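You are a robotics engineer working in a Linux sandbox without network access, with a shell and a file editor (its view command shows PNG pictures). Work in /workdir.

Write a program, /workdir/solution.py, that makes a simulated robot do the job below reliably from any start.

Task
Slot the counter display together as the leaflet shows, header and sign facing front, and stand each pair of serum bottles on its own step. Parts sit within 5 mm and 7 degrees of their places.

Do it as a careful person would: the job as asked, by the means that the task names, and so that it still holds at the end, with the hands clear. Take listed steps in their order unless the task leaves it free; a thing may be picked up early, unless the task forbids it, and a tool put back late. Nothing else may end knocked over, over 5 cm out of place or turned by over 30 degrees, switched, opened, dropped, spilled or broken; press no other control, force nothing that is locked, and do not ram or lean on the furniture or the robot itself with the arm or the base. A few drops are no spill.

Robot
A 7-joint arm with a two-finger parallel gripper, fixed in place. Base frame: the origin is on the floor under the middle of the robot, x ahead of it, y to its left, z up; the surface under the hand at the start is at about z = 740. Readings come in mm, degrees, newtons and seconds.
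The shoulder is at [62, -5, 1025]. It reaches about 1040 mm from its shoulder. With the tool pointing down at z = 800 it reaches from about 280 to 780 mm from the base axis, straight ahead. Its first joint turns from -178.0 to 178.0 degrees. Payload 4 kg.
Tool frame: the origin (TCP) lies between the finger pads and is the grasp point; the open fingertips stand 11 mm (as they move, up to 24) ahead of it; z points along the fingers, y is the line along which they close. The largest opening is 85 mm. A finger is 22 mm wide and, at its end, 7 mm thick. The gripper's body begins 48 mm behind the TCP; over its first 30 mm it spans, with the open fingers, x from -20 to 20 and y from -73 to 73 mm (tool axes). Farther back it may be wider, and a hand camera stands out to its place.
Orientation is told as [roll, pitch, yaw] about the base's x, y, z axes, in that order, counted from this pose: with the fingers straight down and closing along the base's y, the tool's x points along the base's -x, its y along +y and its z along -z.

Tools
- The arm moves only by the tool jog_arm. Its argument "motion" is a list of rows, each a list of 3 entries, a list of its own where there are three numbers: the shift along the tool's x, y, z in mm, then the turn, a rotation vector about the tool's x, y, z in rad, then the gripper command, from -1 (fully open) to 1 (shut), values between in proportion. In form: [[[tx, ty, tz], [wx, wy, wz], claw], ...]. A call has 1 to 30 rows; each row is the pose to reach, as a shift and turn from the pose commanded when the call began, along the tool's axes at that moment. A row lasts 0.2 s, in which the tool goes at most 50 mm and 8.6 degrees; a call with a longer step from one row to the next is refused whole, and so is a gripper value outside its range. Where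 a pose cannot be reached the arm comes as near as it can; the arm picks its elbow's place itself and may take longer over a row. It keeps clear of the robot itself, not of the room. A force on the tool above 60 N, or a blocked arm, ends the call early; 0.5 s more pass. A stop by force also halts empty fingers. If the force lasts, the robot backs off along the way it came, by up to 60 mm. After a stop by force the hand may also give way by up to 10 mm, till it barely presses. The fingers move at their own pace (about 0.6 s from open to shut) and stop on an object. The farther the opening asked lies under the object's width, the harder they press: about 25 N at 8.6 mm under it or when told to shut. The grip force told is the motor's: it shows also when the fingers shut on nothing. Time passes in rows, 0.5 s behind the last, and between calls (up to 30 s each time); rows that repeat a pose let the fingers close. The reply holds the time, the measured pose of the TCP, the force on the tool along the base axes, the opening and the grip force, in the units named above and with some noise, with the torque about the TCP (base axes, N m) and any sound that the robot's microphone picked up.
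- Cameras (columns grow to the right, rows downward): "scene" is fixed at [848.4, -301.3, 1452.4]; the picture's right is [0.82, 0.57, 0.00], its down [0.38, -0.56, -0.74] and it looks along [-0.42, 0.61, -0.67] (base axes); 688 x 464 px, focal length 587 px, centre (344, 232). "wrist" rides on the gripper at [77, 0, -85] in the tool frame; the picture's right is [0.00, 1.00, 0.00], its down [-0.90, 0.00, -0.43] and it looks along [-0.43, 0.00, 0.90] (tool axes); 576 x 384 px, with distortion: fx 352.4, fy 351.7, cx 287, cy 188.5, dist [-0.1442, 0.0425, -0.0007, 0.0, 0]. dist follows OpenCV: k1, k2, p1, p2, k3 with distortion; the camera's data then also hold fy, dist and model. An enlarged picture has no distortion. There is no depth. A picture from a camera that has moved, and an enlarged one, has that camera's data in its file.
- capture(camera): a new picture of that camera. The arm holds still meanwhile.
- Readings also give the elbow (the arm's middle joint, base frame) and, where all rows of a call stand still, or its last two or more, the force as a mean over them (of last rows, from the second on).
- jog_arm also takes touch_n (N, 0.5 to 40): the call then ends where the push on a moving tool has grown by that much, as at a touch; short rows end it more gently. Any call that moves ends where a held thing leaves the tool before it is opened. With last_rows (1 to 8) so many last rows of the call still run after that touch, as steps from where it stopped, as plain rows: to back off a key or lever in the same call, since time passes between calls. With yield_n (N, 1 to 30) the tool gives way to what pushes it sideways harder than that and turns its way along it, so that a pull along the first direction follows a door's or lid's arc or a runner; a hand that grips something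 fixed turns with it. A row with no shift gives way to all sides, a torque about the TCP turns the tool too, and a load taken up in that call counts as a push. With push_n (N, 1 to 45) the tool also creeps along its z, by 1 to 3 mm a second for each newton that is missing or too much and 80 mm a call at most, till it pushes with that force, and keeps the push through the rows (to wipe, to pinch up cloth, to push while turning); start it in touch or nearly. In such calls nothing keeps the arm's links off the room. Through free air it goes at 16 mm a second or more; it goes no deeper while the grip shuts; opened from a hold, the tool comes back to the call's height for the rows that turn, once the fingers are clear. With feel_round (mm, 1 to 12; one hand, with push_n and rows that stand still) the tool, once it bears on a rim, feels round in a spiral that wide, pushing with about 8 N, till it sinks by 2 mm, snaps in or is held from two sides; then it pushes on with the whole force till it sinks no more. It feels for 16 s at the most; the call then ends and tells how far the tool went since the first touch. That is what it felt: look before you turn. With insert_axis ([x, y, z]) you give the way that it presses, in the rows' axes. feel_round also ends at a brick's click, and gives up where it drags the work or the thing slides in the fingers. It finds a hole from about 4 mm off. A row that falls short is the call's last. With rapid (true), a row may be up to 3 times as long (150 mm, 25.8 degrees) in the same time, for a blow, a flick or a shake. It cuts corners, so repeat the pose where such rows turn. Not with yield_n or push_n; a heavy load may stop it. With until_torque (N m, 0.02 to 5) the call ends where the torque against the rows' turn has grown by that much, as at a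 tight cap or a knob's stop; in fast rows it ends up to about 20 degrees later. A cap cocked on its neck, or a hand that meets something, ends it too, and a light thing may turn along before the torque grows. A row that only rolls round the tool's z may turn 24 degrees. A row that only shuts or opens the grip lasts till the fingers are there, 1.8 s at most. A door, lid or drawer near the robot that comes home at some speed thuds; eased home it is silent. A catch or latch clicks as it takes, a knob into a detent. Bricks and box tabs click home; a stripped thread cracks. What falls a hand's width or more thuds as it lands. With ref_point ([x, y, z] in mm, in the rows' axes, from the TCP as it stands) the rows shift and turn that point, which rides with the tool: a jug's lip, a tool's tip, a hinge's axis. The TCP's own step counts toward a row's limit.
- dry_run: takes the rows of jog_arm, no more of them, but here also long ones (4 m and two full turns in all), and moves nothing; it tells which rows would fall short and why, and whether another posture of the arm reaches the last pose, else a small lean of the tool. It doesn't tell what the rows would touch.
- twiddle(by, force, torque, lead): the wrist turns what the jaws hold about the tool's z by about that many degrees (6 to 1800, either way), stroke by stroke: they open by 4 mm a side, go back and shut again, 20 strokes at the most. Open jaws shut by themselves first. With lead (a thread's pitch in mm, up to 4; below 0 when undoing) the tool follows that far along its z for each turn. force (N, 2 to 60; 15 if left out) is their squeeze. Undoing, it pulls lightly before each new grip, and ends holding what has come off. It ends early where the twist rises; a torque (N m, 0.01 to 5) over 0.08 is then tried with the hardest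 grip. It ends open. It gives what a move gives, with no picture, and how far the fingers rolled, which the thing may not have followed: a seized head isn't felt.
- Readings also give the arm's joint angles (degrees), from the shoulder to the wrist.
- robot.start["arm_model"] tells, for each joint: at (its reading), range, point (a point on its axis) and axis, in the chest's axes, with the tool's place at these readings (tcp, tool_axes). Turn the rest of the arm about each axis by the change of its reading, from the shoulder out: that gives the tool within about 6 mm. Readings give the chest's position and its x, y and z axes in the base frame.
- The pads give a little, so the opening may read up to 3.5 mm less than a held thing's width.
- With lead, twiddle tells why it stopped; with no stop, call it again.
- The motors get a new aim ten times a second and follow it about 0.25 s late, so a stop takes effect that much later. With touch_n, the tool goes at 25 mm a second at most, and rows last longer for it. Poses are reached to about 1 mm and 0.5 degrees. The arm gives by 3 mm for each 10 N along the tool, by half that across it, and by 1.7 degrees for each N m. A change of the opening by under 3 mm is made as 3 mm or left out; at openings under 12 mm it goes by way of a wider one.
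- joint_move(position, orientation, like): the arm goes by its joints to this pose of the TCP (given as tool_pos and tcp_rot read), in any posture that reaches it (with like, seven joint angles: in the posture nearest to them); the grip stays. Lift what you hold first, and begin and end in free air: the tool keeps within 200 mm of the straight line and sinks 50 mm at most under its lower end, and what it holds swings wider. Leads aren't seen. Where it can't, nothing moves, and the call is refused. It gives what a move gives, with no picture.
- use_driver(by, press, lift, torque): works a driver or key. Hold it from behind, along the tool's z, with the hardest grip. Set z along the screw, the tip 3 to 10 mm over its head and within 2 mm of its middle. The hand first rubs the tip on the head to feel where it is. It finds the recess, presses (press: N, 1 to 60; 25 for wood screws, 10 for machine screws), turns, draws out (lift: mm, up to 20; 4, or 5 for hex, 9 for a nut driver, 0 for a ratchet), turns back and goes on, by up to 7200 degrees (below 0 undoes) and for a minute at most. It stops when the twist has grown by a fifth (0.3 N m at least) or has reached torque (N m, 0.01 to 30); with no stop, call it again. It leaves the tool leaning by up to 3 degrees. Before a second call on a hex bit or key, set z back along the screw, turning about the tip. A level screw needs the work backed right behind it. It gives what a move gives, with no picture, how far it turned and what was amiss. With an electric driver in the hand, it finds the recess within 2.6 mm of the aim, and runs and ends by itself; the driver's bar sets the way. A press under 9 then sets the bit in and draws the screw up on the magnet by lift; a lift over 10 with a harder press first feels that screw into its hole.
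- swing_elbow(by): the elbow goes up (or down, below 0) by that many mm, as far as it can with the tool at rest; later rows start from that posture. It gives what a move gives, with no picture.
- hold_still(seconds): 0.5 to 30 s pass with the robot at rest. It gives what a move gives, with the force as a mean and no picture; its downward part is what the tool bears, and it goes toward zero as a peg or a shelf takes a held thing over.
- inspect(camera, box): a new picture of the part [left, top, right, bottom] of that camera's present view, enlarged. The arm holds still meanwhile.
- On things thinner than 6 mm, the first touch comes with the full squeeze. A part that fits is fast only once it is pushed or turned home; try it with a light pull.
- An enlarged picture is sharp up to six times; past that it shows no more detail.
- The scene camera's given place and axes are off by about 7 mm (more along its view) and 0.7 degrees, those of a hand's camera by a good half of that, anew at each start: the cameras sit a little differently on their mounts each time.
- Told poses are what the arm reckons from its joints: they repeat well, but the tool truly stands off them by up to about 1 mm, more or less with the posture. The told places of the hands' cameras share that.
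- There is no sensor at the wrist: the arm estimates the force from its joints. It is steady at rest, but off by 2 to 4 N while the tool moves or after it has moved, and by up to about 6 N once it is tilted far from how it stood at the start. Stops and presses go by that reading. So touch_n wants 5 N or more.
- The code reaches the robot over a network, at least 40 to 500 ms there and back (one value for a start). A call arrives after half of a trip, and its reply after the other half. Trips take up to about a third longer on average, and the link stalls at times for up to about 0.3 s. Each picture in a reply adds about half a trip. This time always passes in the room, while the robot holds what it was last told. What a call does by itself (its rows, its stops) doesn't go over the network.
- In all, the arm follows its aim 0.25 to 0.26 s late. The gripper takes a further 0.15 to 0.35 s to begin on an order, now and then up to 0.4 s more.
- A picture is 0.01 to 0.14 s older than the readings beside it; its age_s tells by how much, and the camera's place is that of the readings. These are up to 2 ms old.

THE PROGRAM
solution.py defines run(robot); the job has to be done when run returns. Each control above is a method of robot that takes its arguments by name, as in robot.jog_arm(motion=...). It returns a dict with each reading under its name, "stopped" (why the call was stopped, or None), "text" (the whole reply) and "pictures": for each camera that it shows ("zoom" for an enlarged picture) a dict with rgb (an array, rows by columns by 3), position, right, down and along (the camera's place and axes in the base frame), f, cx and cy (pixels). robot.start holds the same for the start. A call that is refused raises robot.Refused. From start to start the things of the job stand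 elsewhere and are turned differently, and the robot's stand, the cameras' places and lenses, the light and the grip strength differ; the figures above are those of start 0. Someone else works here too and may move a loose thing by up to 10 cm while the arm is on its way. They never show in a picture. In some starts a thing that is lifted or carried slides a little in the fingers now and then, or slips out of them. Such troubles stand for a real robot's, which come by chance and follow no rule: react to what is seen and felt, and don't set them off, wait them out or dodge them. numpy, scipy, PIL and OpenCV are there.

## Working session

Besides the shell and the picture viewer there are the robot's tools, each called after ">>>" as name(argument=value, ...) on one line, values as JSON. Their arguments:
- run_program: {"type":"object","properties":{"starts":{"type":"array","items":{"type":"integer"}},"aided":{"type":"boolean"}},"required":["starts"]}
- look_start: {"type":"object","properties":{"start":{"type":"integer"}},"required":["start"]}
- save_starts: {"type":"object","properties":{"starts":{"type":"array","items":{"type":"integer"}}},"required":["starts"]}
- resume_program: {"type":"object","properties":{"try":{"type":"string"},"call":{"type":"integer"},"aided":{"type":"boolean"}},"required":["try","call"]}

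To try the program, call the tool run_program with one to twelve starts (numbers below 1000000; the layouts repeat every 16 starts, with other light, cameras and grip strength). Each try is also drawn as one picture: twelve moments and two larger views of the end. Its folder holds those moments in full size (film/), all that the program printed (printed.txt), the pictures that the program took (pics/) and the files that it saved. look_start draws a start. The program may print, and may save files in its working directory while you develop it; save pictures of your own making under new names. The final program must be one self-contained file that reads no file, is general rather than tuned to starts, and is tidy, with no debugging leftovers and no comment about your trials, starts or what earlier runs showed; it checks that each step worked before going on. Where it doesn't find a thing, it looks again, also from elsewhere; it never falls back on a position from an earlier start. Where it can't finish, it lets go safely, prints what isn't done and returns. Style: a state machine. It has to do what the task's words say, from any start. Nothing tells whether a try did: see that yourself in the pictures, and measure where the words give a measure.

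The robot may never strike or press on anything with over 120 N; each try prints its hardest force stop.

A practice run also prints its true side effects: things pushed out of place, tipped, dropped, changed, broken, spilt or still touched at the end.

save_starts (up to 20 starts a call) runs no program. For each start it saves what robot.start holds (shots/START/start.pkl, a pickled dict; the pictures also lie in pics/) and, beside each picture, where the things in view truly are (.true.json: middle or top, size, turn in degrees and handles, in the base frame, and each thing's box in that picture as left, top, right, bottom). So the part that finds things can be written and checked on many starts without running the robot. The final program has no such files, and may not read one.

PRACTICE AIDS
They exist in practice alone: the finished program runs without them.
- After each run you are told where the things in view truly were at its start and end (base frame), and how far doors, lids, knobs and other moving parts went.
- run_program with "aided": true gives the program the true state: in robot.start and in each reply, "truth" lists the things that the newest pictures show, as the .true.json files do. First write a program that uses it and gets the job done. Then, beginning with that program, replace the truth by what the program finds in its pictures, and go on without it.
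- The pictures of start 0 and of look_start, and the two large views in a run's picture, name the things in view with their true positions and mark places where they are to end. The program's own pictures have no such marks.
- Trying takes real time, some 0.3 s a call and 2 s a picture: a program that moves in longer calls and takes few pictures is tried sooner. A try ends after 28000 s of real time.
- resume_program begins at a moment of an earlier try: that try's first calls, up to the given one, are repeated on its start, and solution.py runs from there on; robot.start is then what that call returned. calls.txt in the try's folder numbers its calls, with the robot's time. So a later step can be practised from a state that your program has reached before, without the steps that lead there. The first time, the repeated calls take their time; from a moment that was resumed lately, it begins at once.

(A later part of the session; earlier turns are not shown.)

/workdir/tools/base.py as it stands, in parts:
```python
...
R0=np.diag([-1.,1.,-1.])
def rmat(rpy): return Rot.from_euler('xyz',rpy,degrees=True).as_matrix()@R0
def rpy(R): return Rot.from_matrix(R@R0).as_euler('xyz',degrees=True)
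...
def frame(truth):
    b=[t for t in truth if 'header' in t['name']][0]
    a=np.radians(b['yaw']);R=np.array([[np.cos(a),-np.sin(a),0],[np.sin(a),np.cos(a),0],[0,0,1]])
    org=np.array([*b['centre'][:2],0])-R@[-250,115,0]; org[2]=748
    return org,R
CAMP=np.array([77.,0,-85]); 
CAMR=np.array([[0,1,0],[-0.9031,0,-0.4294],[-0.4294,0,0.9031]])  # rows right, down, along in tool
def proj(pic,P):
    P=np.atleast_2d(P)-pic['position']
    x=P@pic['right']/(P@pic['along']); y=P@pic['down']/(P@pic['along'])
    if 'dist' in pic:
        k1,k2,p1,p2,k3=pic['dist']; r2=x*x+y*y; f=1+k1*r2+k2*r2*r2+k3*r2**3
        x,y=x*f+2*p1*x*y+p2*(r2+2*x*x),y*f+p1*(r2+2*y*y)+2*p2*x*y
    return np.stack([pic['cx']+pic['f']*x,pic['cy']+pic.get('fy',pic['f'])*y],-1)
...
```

View /workdir/view/a.png

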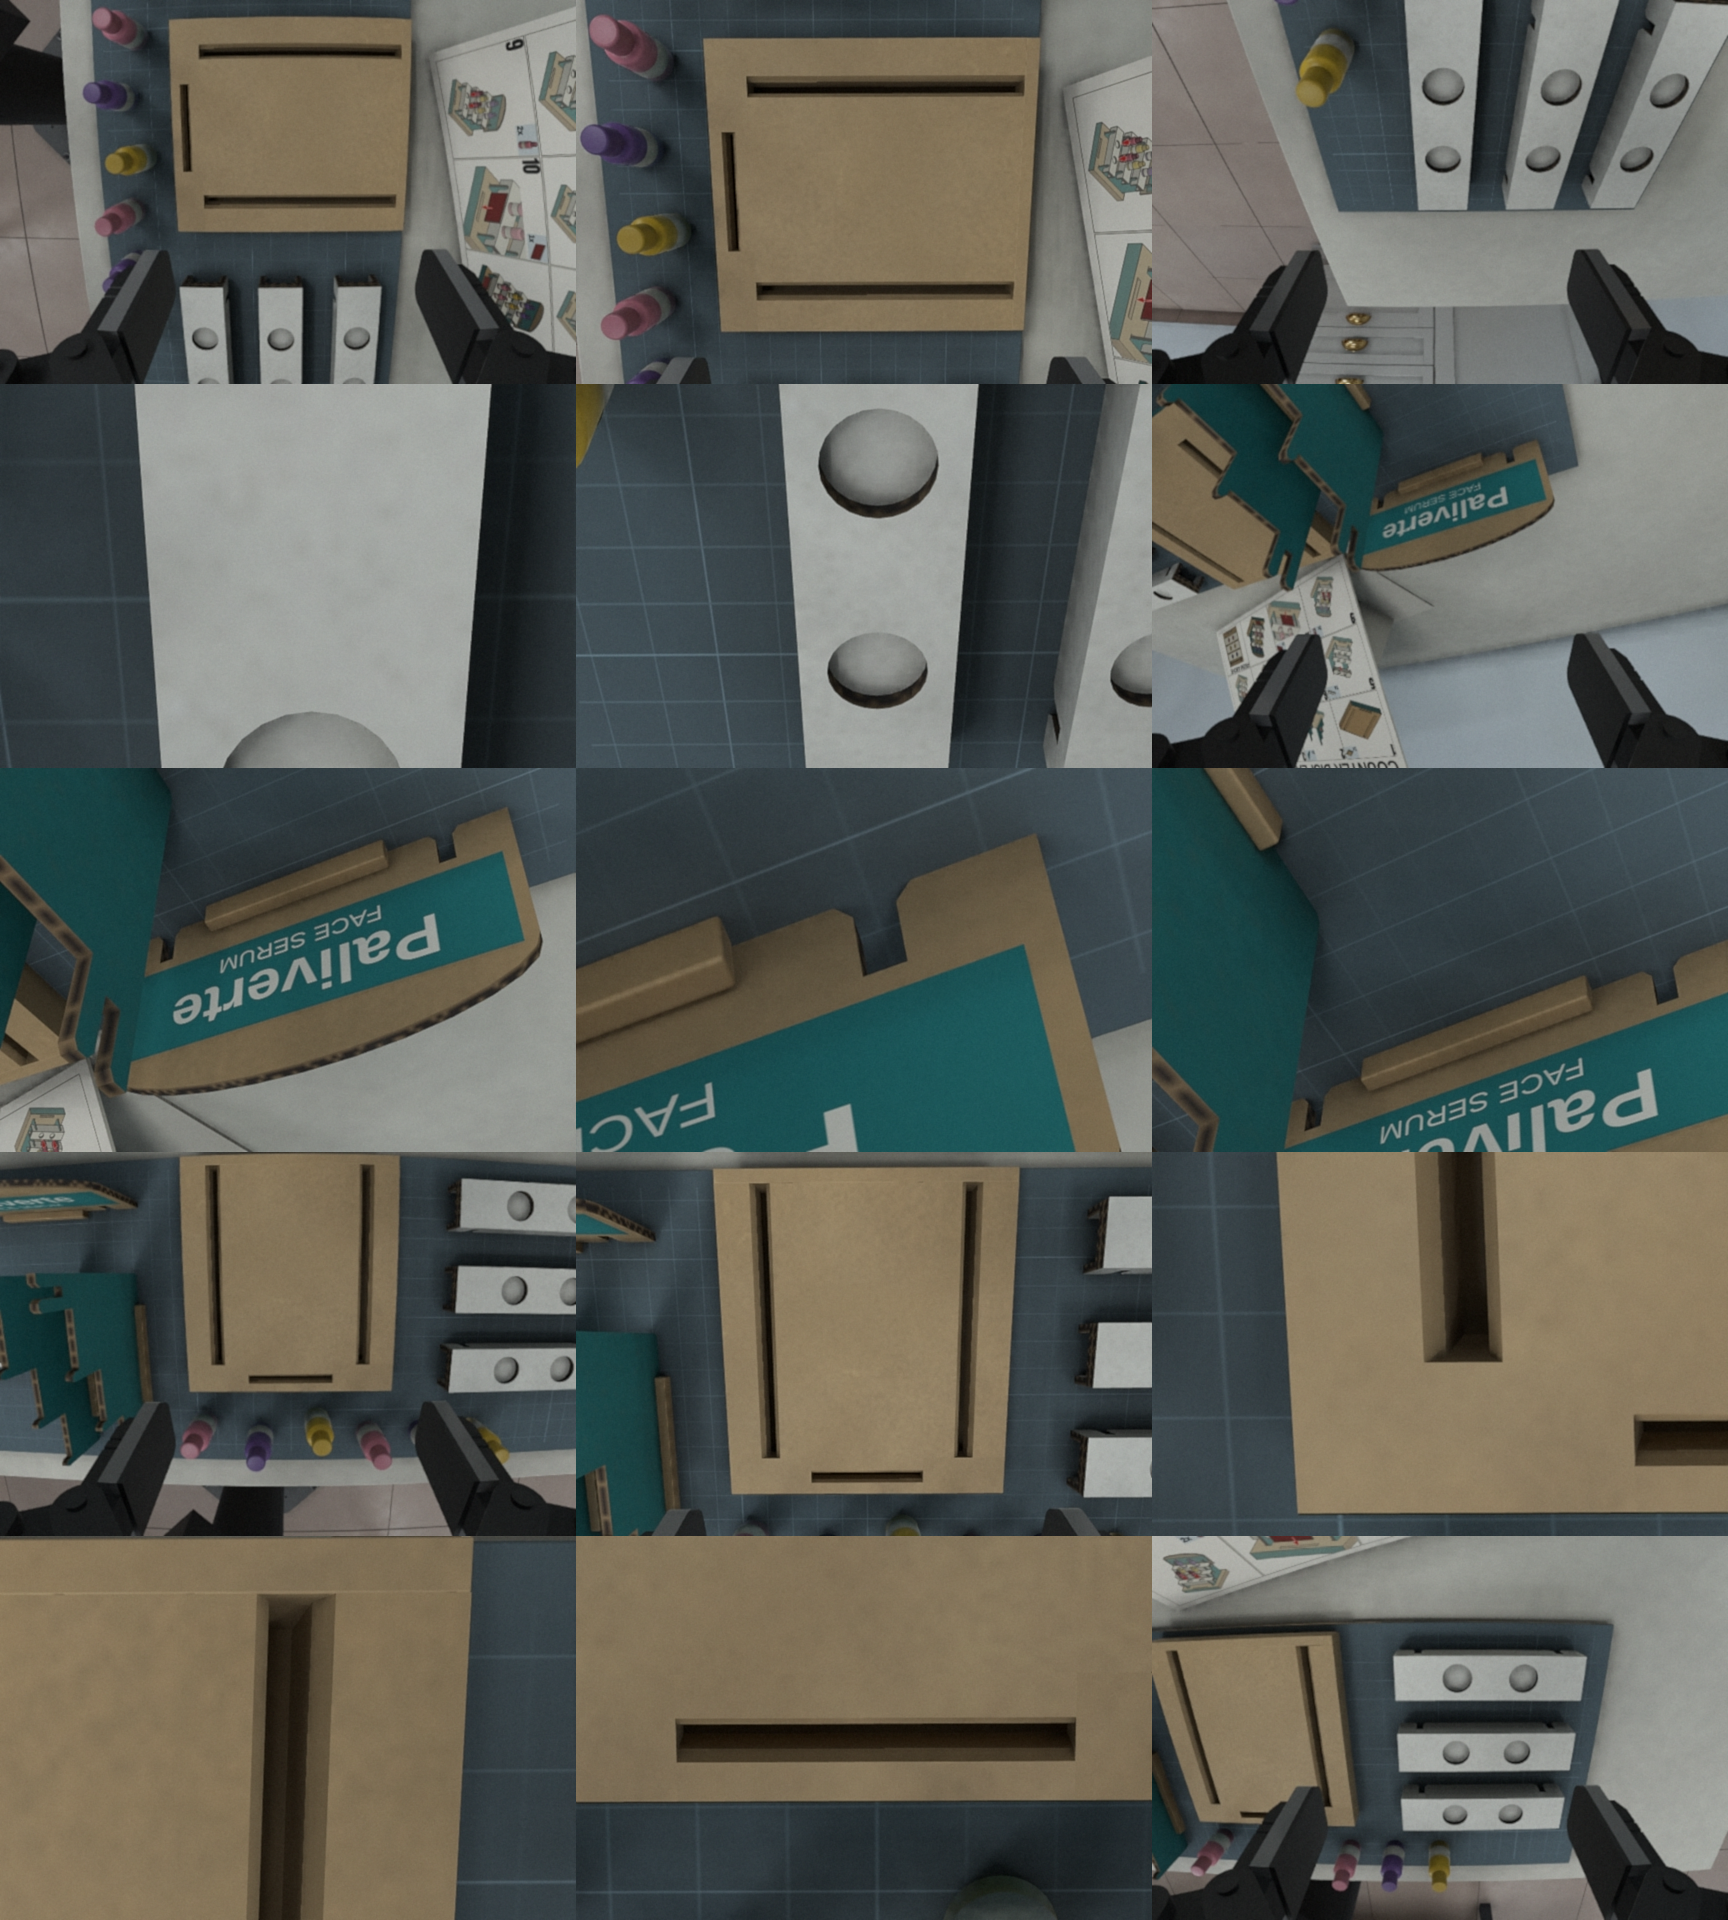

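View /workdir/view/b.png

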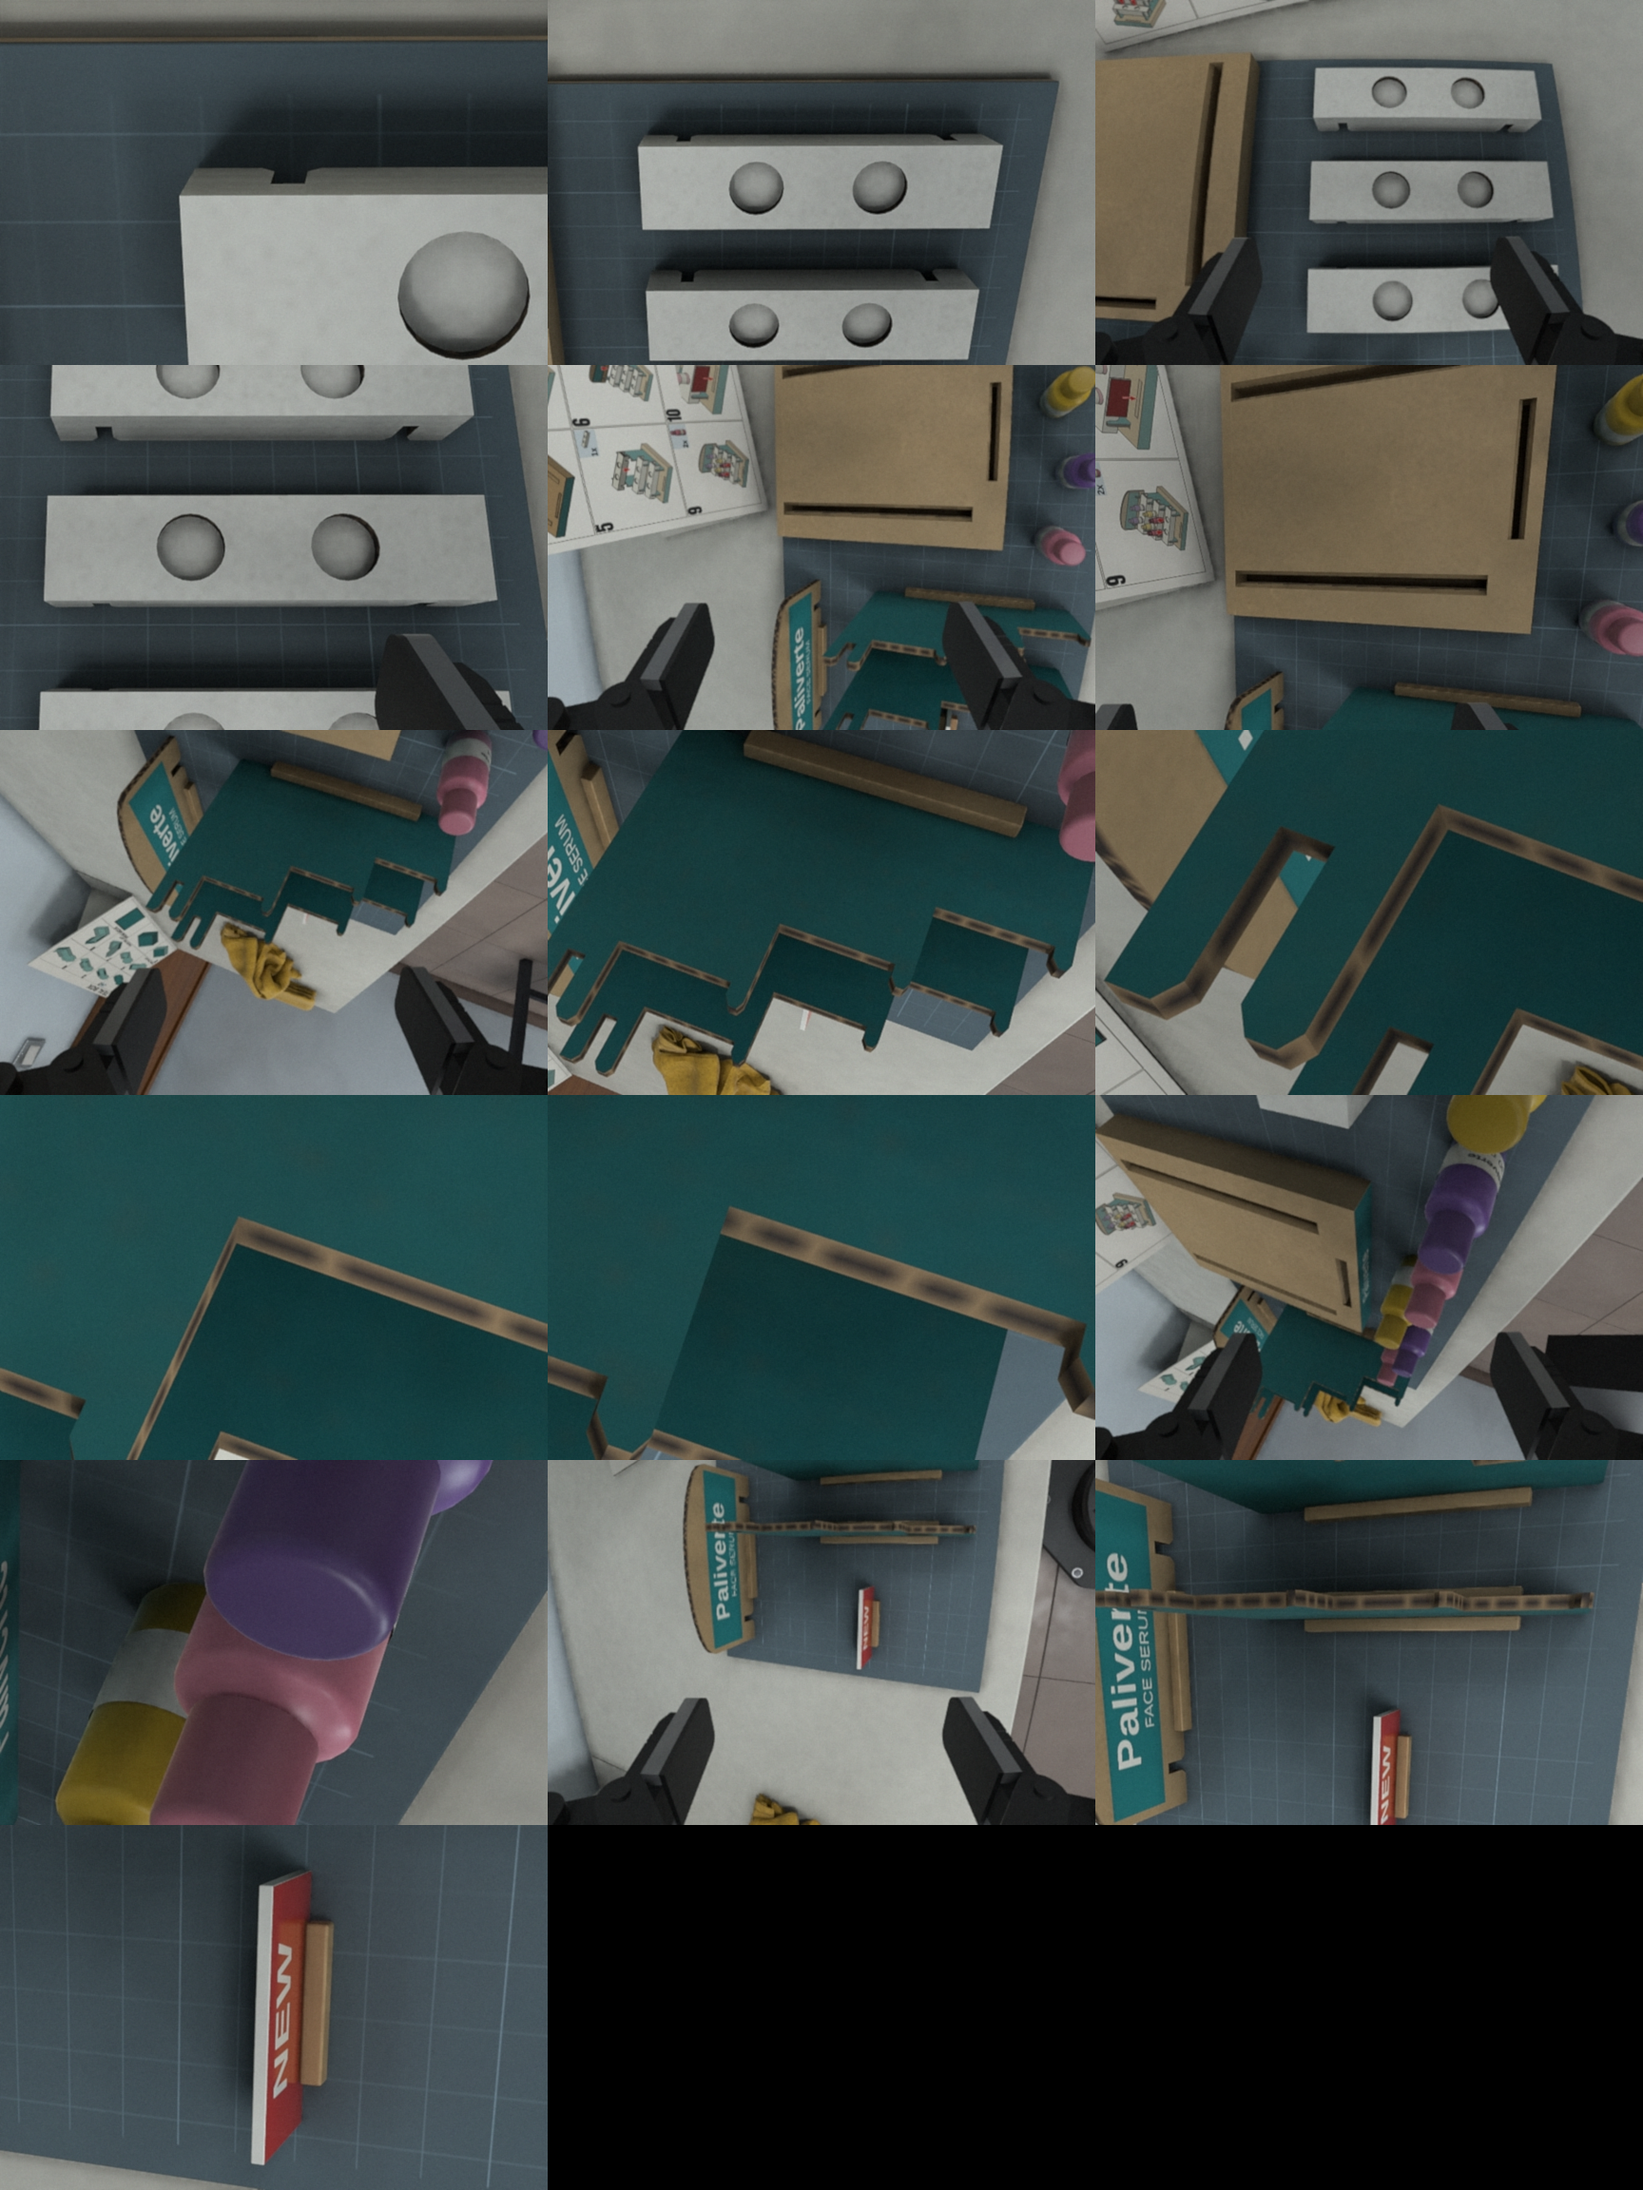

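```bash
cd /workdir; cat > tools/dev.py <<'E'
import sys; sys.path.insert(0,'/workdir/tools')
from base import *
import json
from PIL import Image
def load(path):
    d=json.load(open(path+'.json'))
    for k in('position','right','down','along','dist'):
        if k in d: d[k]=np.array(d[k],float)
    d['rgb']=np.array(Image.open(path+'.png').convert('RGB')); return d
def tool_of(pic):
    C=np.array([pic['right'],pic['down'],pic['along']]); u,_,vt=np.linalg.svd(C.T@CAMR); R=u@vt
    return pic['position']-R@CAMP,R
def corrected(pic,he):
    p,R=tool_of(pic); q=dict(pic); D=R@Rot.from_rotvec(he[3:]).as_matrix()@R.T
    q['position']=pic['position']+R@he[:3]
    for k in('right','down','along'): q[k]=D@pic[k]
    return q
def rect(pic,o,ex,ey,xr,yr,s,grid=10):
    xs=np.arange(xr[0],xr[1],1/s); ys=np.arange(yr[1],yr[0],-1/s)
    X,Y=np.meshgrid(xs,ys); P=o+X.reshape(-1,1)*ex+Y.reshape(-1,1)*ey
    uv=proj(pic,P).astype(np.float32).reshape(*X.shape,2)-0.5
    im=cv2.remap(pic['rgb'],uv[...,0],uv[...,1],cv2.INTER_CUBIC)
    im=np.clip(im*1.5,0,255).astype(np.uint8)
    if grid:
        ov=im.copy()
        for x in np.arange(np.ceil(xr[0]/grid)*grid,xr[1],grid):
            c=int(round((x-xr[0])*s)); ov[:,min(c,ov.shape[1]-1)]=(255,255,0); cv2.putText(im,f'{x:.0f}',(c+1,10),0,0.33,(255,255,255));cv2.putText(ov,f'{x:.0f}',(c+1,10),0,0.33,(255,255,255))
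        for y in np.arange(np.ceil(yr[0]/grid)*grid,yr[1],grid):
            c=int(round((yr[1]-y)*s)); ov[min(c,ov.shape[0]-1)]=(255,255,0); cv2.putText(im,f'{y:.0f}',(1,c-1),0,0.33,(255,255,255));cv2.putText(ov,f'{y:.0f}',(1,c-1),0,0.33,(255,255,255))
        im=(im*0.65+ov*0.35).astype(np.uint8)
    return im
E
cat > tools/cal0.py <<'E'
from dev import *
from scipy.optimize import least_squares
from scipy.ndimage import map_coordinates,gaussian_filter
for s in range(16):
    d=pickle.load(open(f'/workdir/shots/{s}/start.pkl','rb'))
    T=json.load(open(f'/workdir/shots/{s}/pics/000_scene.true.json'))['things']
    org,B=frame(T); ax=np.array(d['arm_model']['point'][0])+d['chest position']
    lf=[t for t in T+json.load(open(f'/workdir/shots/{s}/pics/000_wrist.true.json'))['things'] if 'leaf' in t['name']]
    print(s,np.round(B.T@(ax-org)),ax,[(np.round(B.T@(l['centre']-org)),l['yaw'],l['size']) for l in lf[:1]])
a=np.radians(-45);B=np.array([[np.cos(a),-np.sin(a),0],[np.sin(a),np.cos(a),0],[0,0,1]])
names=['004_wrist','005_zoom','026_wrist','027_zoom','028_zoom','029_zoom','031_zoom','051_wrist','052_zoom','036_wrist','043_wrist']
pics=[load('/workdir/runs/005_start0/pics/'+n) for n in names]
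ims=[gaussian_filter(p['rgb'][...,0].astype(float)-p['rgb'][...,2],1) for p in pics]
def edges(g):
    sx,sw,y0,y1,gy,gw,gl=g
    E=[]
    def box(x0,x1,y0,y1,sg):
        c=[(x0,y0),(x1,y0),(x1,y1),(x0,y1)]
        for i in range(4):
            p,q=np.array(c[i]),np.array(c[(i+1)%4]); t=(q-p)/np.linalg.norm(q-p); n=np.array([t[1],-t[0]])*sg
            N=20 if np.linalg.norm(q-p)>50 else 4
            for u in np.linspace(.15,.85,N): E.append([*(p+(q-p)*u),0,*n,0])
    box(-100,100,-111,111,1)
    for k in(-1,1): box(k*sx-sw,k*sx+sw,y0,y1,-1)
    box(-gl,gl,gy-gw,gy+gw,-1)
    return np.array(E)
x=np.array([0,0,0,0,0,0, 486,345,774,0, 72,6,-86,102,-98,4.5,43.])
def model(x,pic):
    E=edges(x[10:]); Rz=Rot.from_euler('z',x[9]).as_matrix()@B
    q=corrected(pic,x[:6]); P=E[:,:3]@Rz.T+x[6:9]
    return proj(q,P),proj(q,P+E[:,3:]@Rz.T)
for rng in(5,3,2,1.2,1.2):
    obs=[]
    for p,im in zip(pics,ims):
        u,v=model(x,p); n=v-u; sc=np.linalg.norm(n,axis=1,keepdims=True)
        t=np.linspace(-rng,rng,81)
        S=u[:,None]+t[None,:,None]*n[:,None]
        f=lambda S:map_coordinates(im,[S[...,1]-.5,S[...,0]-.5],order=1,cval=np.nan)
        g=f(S-(n/sc)[:,None])-f(S+(n/sc)[:,None]); ok=~np.isnan(g).any(1); g=np.nan_to_num(g)
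        k=g.argmax(1); ok&=(g.max(1)>3)&(k>0)&(k<80)
        obs.append((ok,S[np.arange(len(k)),k],n/sc**2))
    def res(x): return np.concatenate([((model(x,p)[0]-o)*n).sum(1)[ok] for p,(ok,o,n) in zip(pics,obs)])
    r=least_squares(res,x,loss='cauchy',f_scale=rng/5,x_scale='jac'); x=r.x
    print(np.round(x,3),np.median(abs(r.fun)),len(r.fun))
np.save('/workdir/tools/x0.npy',x)
E
cd tools; python3 cal0.py
```

```text
0 [ -58. -504.  148.] [6.000e+01 1.000e-01 8.963e+02] []
1 [-108. -554.  149.] [6.010e+01 2.000e-01 8.965e+02] []
2 [ -58. -504.  148.] [6.010e+01 1.000e-01 8.963e+02] []
3 [  92. -605.  148.] [ 60.2   0.  896.4] []
4 [ -58. -605.  148.] [ 6.000e+01 -1.000e-01  8.964e+02] []
5 [  -8. -555.  148.] [ 59.8   0.  896.4] []
6 [  -7. -555.  148.] [ 60.1   0.  896.2] []
7 [  -7. -555.  148.] [ 6.000e+01 -1.000e-01  8.964e+02] []
8 [ -58. -605.  148.] [5.990e+01 1.000e-01 8.964e+02] []
9 [  -7. -604.  148.] [ 60.    0.  896.4] []
10 [-107. -654.  148.] [ 60.    0.  896.4] []
11 [  -7. -555.  148.] [ 6.010e+01 -3.000e-01  8.964e+02] []
12 [-107. -605.  149.] [ 59.8   0.  896.5] []
13 [  92. -505.  148.] [ 5.990e+01 -1.000e-01  8.963e+02] []
14 [  92. -605.  148.] [ 59.9   0.  896.4] []
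15 [-108. -555.  148.] [ 6.000e+01 -1.000e-01  8.963e+02] []
[-1.40000e-01 -3.09200e+00  2.40700e+00  0.00000e+00  0.00000e+00
  2.00000e-03  4.85740e+02  3.45888e+02  7.71505e+02  0.00000e+00
  6.91670e+01  3.90600e+00 -8.36710e+01  1.01785e+02 -9.80600e+01
  3.66800e+00  4.08690e+01] 0.3005588845425046 1428
[-3.60000e-01 -2.81200e+00  1.62000e+00  1.00000e-03  2.00000e-03
  3.00000e-03  4.85625e+02  3.45971e+02  7.72323e+02  1.00000e-03
  6.89060e+01  3.72000e+00 -8.36910e+01  1.01717e+02 -9.81620e+01
  3.74900e+00  4.08010e+01] 0.27392260727465306 1543
[-3.44000e-01 -3.06700e+00  1.80600e+00  1.00000e-03  2.00000e-03
  2.00000e-03  4.85653e+02  3.45990e+02  7.72219e+02  1.00000e-03
  6.89000e+01  3.71800e+00 -8.36460e+01  1.01714e+02 -9.82700e+01
  3.85200e+00  4.07780e+01] 0.24708360170364047 1486
[-3.69000e-01 -3.22600e+00  1.77600e+00  0.00000e+00  2.00000e-03
  2.00000e-03  4.85672e+02  3.45994e+02  7.72213e+02  2.00000e-03
  6.89340e+01  3.71400e+00 -8.36820e+01  1.01713e+02 -9.83060e+01
  3.86800e+00  4.07970e+01] 0.238576524166742 1469
[-3.13000e-01 -3.20400e+00  1.82000e+00  0.00000e+00  1.00000e-03
  2.00000e-03  4.85676e+02  3.45995e+02  7.72188e+02  2.00000e-03
  6.89330e+01  3.71200e+00 -8.36840e+01  1.01713e+02 -9.83020e+01
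  3.86600e+00  4.07940e+01] 0.24074121327884554 1468
```

```bash
cd /workdir/tools; cat > r1.py <<'E'
from dev import *
x=np.load('x0.npy'); he=x[:6]
a=np.radians(-45);B=np.array([[np.cos(a),-np.sin(a),0],[np.sin(a),np.cos(a),0],[0,0,1]]); ex,ey,ez=B.T
L=lambda n:corrected(load('/workdir/runs/005_start0/pics/'+n),he)
pl=np.array([485.7,345.7,774]); org=pl-40*ey-26*ez
ims=[rect(L('028_zoom'),pl,ex,ey,(-105,-25),(-118,-58),8,5),rect(L('029_zoom'),pl,ex,ey,(30,110),(55,115),8,5)]
A=np.hstack(ims)
S=rect(L('057_zoom'),org-157*ex-45*ey,ey,ez,(-106.6,106.7),(-5,160),6,10)
S=cv2.resize(S,(A.shape[1],S.shape[0]))
Image.fromarray(np.vstack([A,S])).save('../view/a.png')
E
python3 r1.py
```

```text
(no output)
```

View /workdir/view/a.png

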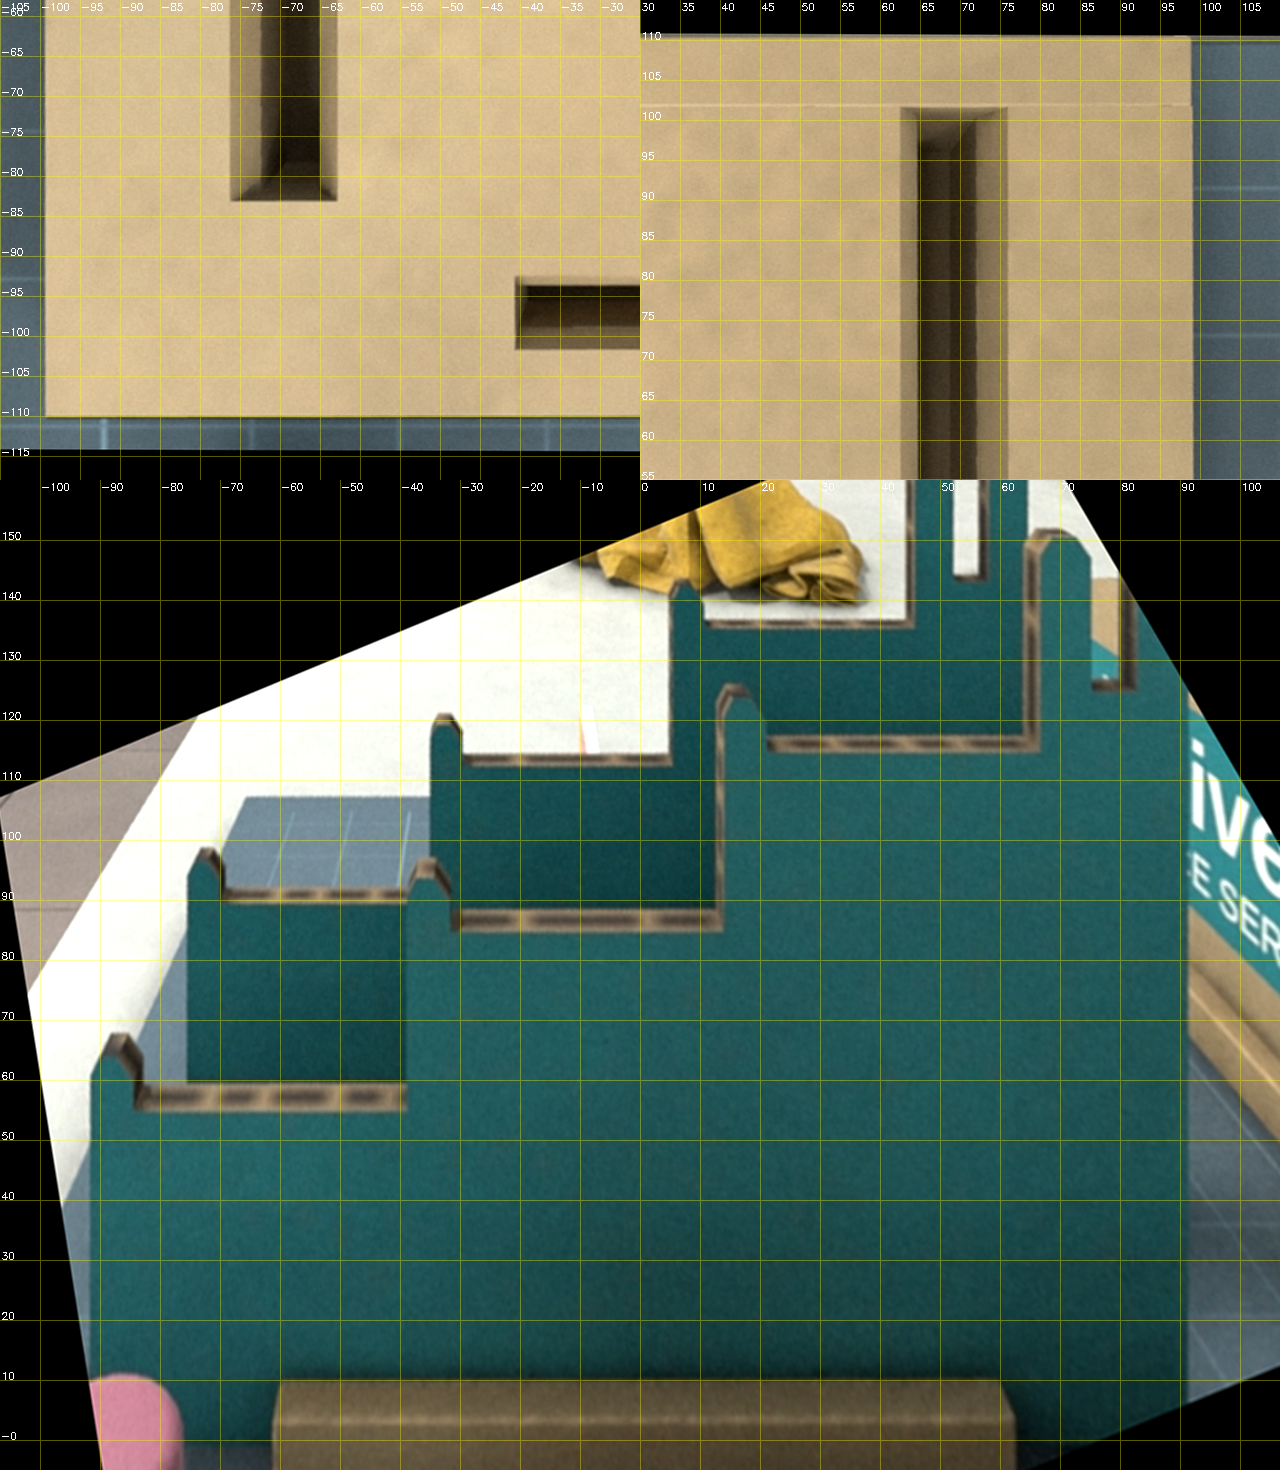

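```bash
cd /workdir/tools; cat > r1.py <<'E'
from dev import *
x=np.load('x0.npy'); he=x[:6]
a=np.radians(-45);B=np.array([[np.cos(a),-np.sin(a),0],[np.sin(a),np.cos(a),0],[0,0,1]]); ex,ey,ez=B.T
L=lambda n:corrected(load('/workdir/runs/005_start0/pics/'+n),he)
pl=np.array([485.7,345.7,774]); org=pl-40*ey-26*ez
A=rect(L('018_zoom'),org-250*ex+112*ey,ex,ez,(-105,105),(-5,115),6,10)
S=rect(L('044_zoom'),org+250*ex+88*ey,ex,ez,(-105,105),(-5,40),6,5)
T=rect(L('044_zoom'),org+250*ex+30*ey+30*ez,ex,ey,(-105,105),(-30,30),6,10)
Image.fromarray(np.vstack([A,S,T])).save('../view/a.png')
E
python3 r1.py
```

```text
(no output)
```

View /workdir/view/a.png

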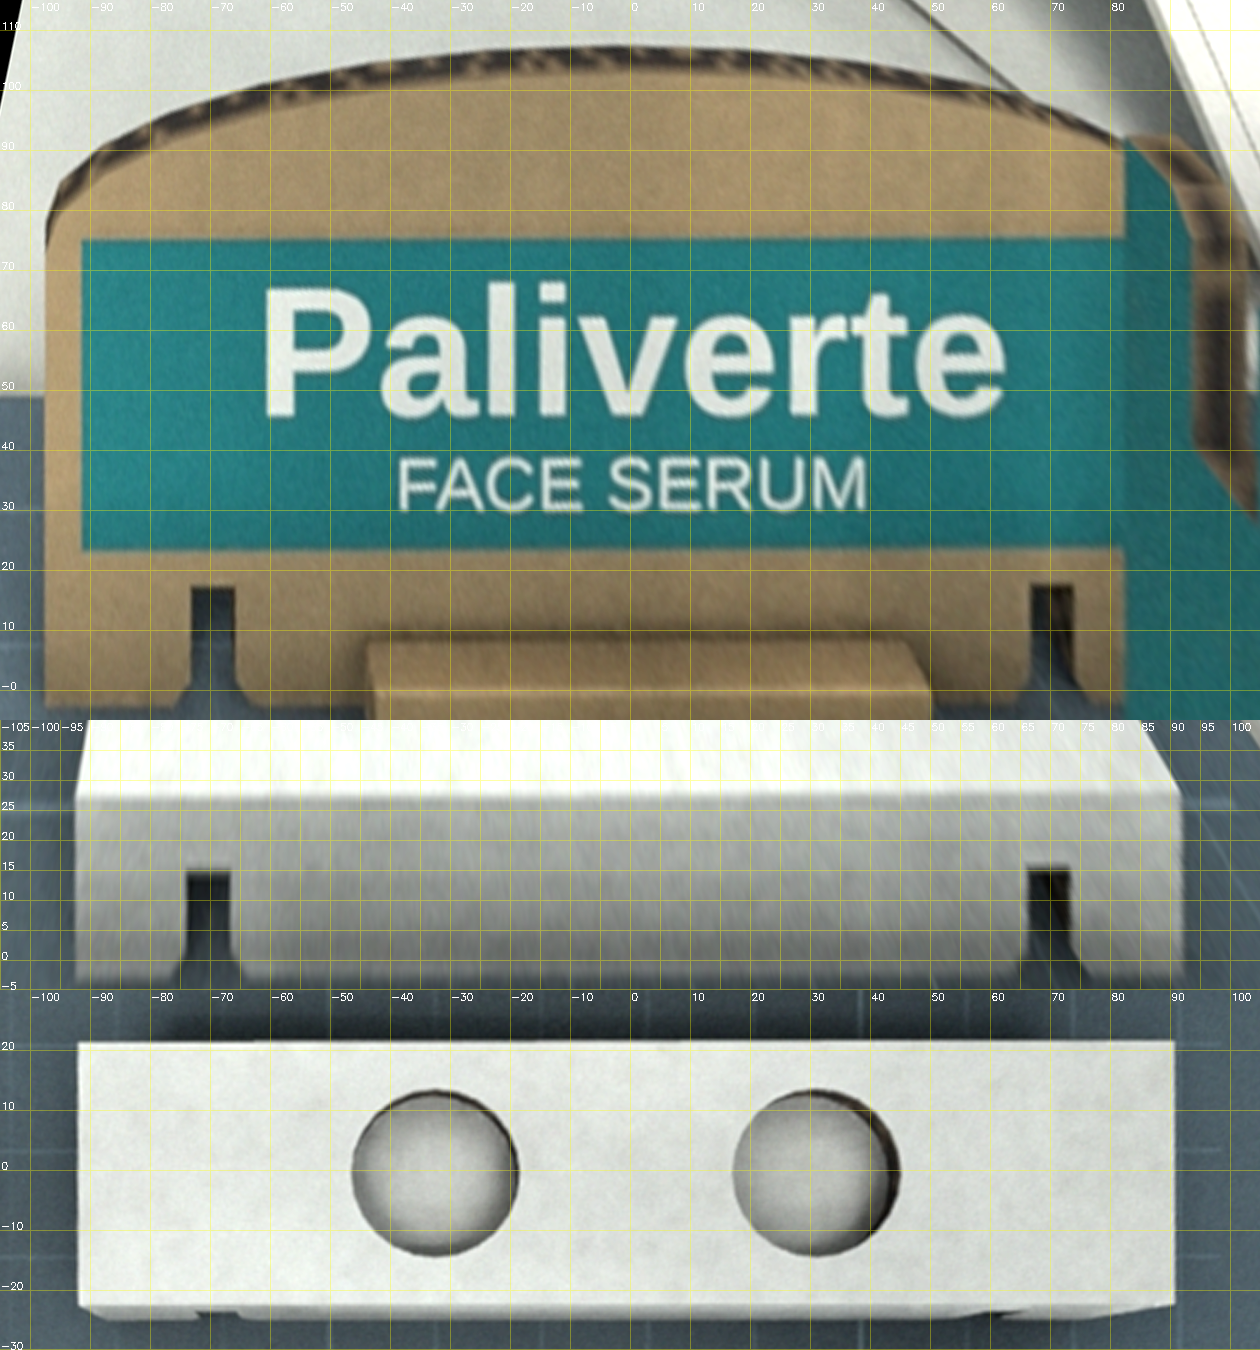

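```bash
cd /workdir; cat > tools/aided.py <<'E'
SH=np.array([60,0,1025.]); LW=309.5
def Rx(a): return Rot.from_euler('x',a,degrees=True).as_matrix()
def Ry(a): return Rot.from_euler('y',a,degrees=True).as_matrix()
def Rz(a): return Rot.from_euler('z',a,degrees=True).as_matrix()
def wd(p,R): return np.linalg.norm(p-LW*R[:,2]-SH)
class H:
    def __init__(s,robot):
        s.r=robot; s.last=robot.start; s.g=-1; s.lost=False
    @property
    def p(s): return np.array(s.last['tool_pos'],float)
    @property
    def R(s): return rmat(s.last['tcp_rot'])
    def path(s,poses,v=30,w=6,hold=0,**kw):
        pts=[]; p,R=s.p,s.R
        for q,Q in poses:
            rv=Rot.from_matrix(R.T@Q).as_rotvec()
            n=int(max(1,np.ceil(np.linalg.norm(q-p)/v),np.ceil(np.degrees(np.linalg.norm(rv))/w)))
            pts+=[(p+(q-p)*i/n,R@Rot.from_rotvec(rv*i/n).as_matrix()) for i in range(1,n+1)]
            p,R=q,Q
        pts+=[pts[-1]]*hold
        while pts:
            ch,pts=pts[:30],pts[30:]; p,R=s.p,s.R
            s.last=s.r.jog_arm(motion=[[list(R.T@(q-p)),list(Rot.from_matrix(R.T@Q).as_rotvec()),s.g] for q,Q in ch],**kw)
            extra=[l for l in s.last['text'].split('\n') if l.split(':')[0] not in KN]
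            if extra: print('   !',s.last['clock'],extra)
            if s.last['stopped']: return False
        return True
    def go(s,p,R=None,**kw): return s.path([(p,s.R if R is None else R)],**kw)
    def settle(s,p,R):
        for i in range(3):
            if np.linalg.norm(s.p-p)<0.25 and np.degrees(Rot.from_matrix(s.R.T@R).magnitude())<0.12: break
            s.go(p,R)
    def grip(s,w):
        s.g=float(np.clip(1-w/42.5,-1,1)); s.go(s.p,s.R,hold=3)
KN={'clock','tool_pos','tcp_rot','ft_force','wrist_torque','width','grasp_force','joint angles','elbow','chest position','chest axes',"joints allow a turn about the tool's z of"}
def run(robot):
    tr=robot.start['truth']; org,B=frame(tr); beta=-45
    nom={'header':[(-250,115)],'side':[(-160,-45),(-220,-45)],'sign':[(-315,-40)]}
    e=[]
    for t in tr:
        k=t['name'].split()[-1]
        if k in nom: e.append(min((np.array([*t['centre'][:2],748])-B@[*n,0] for n in nom[k]),key=lambda o:np.linalg.norm(o-org)))
    org=np.mean(e,0); h=H(robot)
    W=lambda *p: org+B@np.array(p,float); Lc=lambda p:B.T@(np.array(p)-org)
    def ori(psi,phi=0,lean=0): return B@Rx(lean)@Ry(phi)@Rz(psi)@R0
    def fit(p,psi,phi=0,D=722):
        for l in np.arange(0,60,0.5):
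            if wd(p,ori(psi,phi,l))<D: return l
    def free(p,R,D=715):
        ax=np.cross([0,0,1],SH-p); ax/=np.linalg.norm(ax)
        for l in range(60):
            Q=Rot.from_rotvec(ax*np.radians(l)).as_matrix()@R
            if wd(p,Q)<D: return Q
    def travel(p,R,z=None):
        z=max(p[2],h.p[2]) if z is None else 748+z
        a=np.array([*h.p[:2],max(z,h.p[2])]); b=np.array([*p[:2],max(z,p[2])]); R1=h.R
        y0=(rpy(B.T@R1)[2]+270)%360-270; y1=(rpy(B.T@R)[2]+270)%360-270
        T0=R1@(B@Rz(y0)@R0).T; T1=R@(B@Rz(y1)@R0).T; rv=Rot.from_matrix(T1@T0.T).as_rotvec()
        P=[(q,free(q,R1,max(715,wd(h.p,R1)+1))) for q in np.linspace(h.p,a,4)[1:]]
        for u in np.linspace(0,1,9)[1:]:
            q=a+(b-a)*u; P.append((q,free(q,Rot.from_rotvec(rv*u).as_matrix()@T0@B@Rz(y0+(y1-y0)*u)@R0)))
        P+=[(q,free(q,R,max(715,wd(p,R)+1))) for q in np.linspace(b,p,4)[1:]]
        ok=h.path(P,v=45,w=8); h.settle(p,R); return ok
    def truth(kind):
        r=robot.capture(camera='scene'); h.last=r if 'tool_pos' in r else h.last
        return [(Lc(t['centre']),t['yaw']-beta,t['tilt']) for t in r['truth'] if t['name'].endswith(kind)]
    def near(kind,p): return min(truth(kind),key=lambda t:np.linalg.norm(t[0]-p))
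    def say(n): print(n,h.last['clock'],Lc(h.p).round(1),'F',(B.T@h.last['ft_force']).round(1),'w',h.last['width'],h.last['grasp_force'],'J',h.last['joint angles'])
    def place(name,kind,p,R,off,up,opening):
        travel(p+[0,0,up],R); t=near(kind,Lc(h.p)-off); robot.capture(camera='wrist')
        print('  hover: in-hand error',(t[0]+off-Lc(h.p)).round(1),t[1:])
        h.go(p-[0,0,2],R,v=5,touch_n=6); say('  down'); print('   depth left',round(h.p[2]-p[2],1))
        h.grip(opening); h.go(h.p-h.R[:,2]*45); print('  placed',name,near(kind,Lc(p)-off))
    p=W(0,-30,300); az=np.degrees(np.arctan2(p[1],p[0]-60)); R=free(p,ori(-90))
    h.last=robot.joint_move(position=list(p),orientation=list(rpy(R)),like=[az,25,0,75,0,70,0]); say('home')
    for sx,tx in((-160,70),(-220,-70)):
        t=near('side',[sx,-45,76]); off=np.array([0,36,28.]); g=W(*(t[0]+off)); d=W(tx,49.3+36,6+104)
        l=max(fit(d+[0,0,45],-90),fit(g+[0,0,60],-90)); R=ori(-90,0,l); print('side lean',l)
        h.grip(30); travel(g-R[:,2]*50,R,230); h.go(g,R,v=15); h.grip(0); say('  grasp'); robot.capture(camera='wrist')
        h.go(g+[0,0,40],R,v=15)
        if tx>0: travel(W(tx,85,6+104+90),free(W(tx,85,200),R),190) if 0 else None
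        travel(d+[0,0,80],free(d+[0,0,80],R)); place('side','side',d,R,off,30,25)
    for i in range(3):
        t=min([t for t in truth('step') if t[0][0]>130],key=lambda t:t[0][1]); yaw=(t[1]+90)%180-90
        if wd(W(*t[0])+[0,0,30],ori(-180))>722:
            g=W(*t[0])+B@Rz(yaw)@[-50,0,8]; phi=-25; l=fit(g,-180+yaw,phi); R=B@Rx(l)@Rz(yaw)@Ry(phi)@Rz(-180)@R0; print('fetch lean',l)
            h.grip(62); travel(g-R[:,2]*40,R,200); h.go(g,R,v=15); h.grip(0); say('  grasp'); h.go(g+[0,0,8],R)
            print(near('step',t[0])); d=W(170,-20,23); h.go(d+[0,0,8],R); h.go(d,R,v=5,touch_n=6); h.grip(62); h.go(h.p-R[:,2]*40)
            t=near('step',[220,-20,15]); yaw=(t[1]+90)%180-90
        off=np.array([0,0,15.]); g=W(*(t[0]+off)); R=ori(-180+yaw)
        h.grip(62); travel(g+[0,0,40],R,200); h.go(g,R,v=15); h.grip(0); say('  grasp'); robot.capture(camera='wrist')
        d=W(0,49.3-61.75+53*i,73+30*i); l=fit(d+[0,0,33],-180,0,731); print('step lean',l); R=ori(-180,0,l)
        travel(d+[0,0,50],free(d+[0,0,50],R),190); place('step','step',d,R,off,33,56)
    best=None
    t=near('header',[-250,115,52])
    for x in range(-40,61,10):
        for phi in range(-15,41,5):
            off=np.array([x,0,76+29*np.sqrt(1-(x/98)**2)-28-52.5]); g=W(*(t[0]+off)); d=W(x,128.3,111+52.5+off[2])
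            l1=fit(g+[0,0,10],0,phi,730); l2=fit(d+[0,0,27],0,phi,730)
            c=l2+2*max(0,l1-2)+.1*l1+abs(x)*.005+abs(phi)*.01
            if best is None or c<best[0]: best=(c,x,phi,l1,l2,off,g,d)
    c,x,phi,l1,l2,off,g,d=best; print('header',best[:5])
    R=ori(0,phi,l1); h.grip(30); travel(g-R[:,2]*60,free(g-R[:,2]*60,R),240); h.go(g,R,v=15); h.grip(0); say('  grasp'); robot.capture(camera='wrist')
    h.go(g+[0,0,20],free(g+[0,0,20],R,728),v=5); say('  lifted')
    piv=W(x,128.3,154); hh=off[2]+52.5-20
    def hp(s):
        for l in np.arange(0,40,.25):
            p=piv+B@Rx(l)@[0,0,hh+s]; R=ori(0,phi,l)
            if wd(p,R)<730: return p,R,l
    p,R,l=hp(30); travel(p,R,260); say('  hover'); print(l,near('header',Lc(p)-off)); robot.capture(camera='wrist')
    h.path([hp(s)[:2] for s in range(26,-25,-4)],v=5,touch_n=6); say('  down'); print(near('header',Lc(p)-off))
    h.grip(20); print(near('header',Lc(p)-off)); q=h.p-h.R[:,2]*70; h.go(q,free(q,h.R)); print('  placed',near('header',Lc(p)-off))
    col={'purple':(-32,142),'yellow':(26,200),'pink':(-90,84)}
    for i,c in((2,'purple'),(1,'yellow'),(0,'pink')):
        for sx,tx in zip(col[c],(-32,32)):
            t=near('bottle',[sx,-125,34]); off=np.array([0,0,30.]); g=W(*(t[0]+off)); d=W(tx,49.3-61.75+53*i,67+30*i+64)
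            l=fit(d+[0,0,15],-90); R=ori(-90,0,l); print(c,'lean',l)
            h.grip(45); travel(g+[0,0,40],R,250); h.go(g,R,v=15); h.grip(0); say('  grasp'); robot.capture(camera='wrist')
            travel(d+[0,0,50],free(d+[0,0,50],R),250); place(c,'bottle',d,R,off,15,32)
    t=near('sign',[-315,-40,21]); off=np.array([0,0,29.]); g=W(*(t[0]+off)); R=ori(0)
    h.grip(24); travel(g+[0,0,40],R,270); h.go(g,R,v=15); h.grip(0); say('  grasp'); robot.capture(camera='wrist')
    d=W(0,-57.8,12+50); travel(W(0,-100,120),R,120); travel(d+[0,0,22],R);place('sign','sign',d,R,off,22,14)
    travel(W(0,-100,300),free(W(0,-100,300),ori(0)))
    for k in('side','step','header','bottle','sign'): print(k,[(t[0].round(1).tolist(),t[1],t[2]) for t in truth(k)])
E
cat tools/base.py tools/aided.py > solution.py
```

```text
(no output)
```

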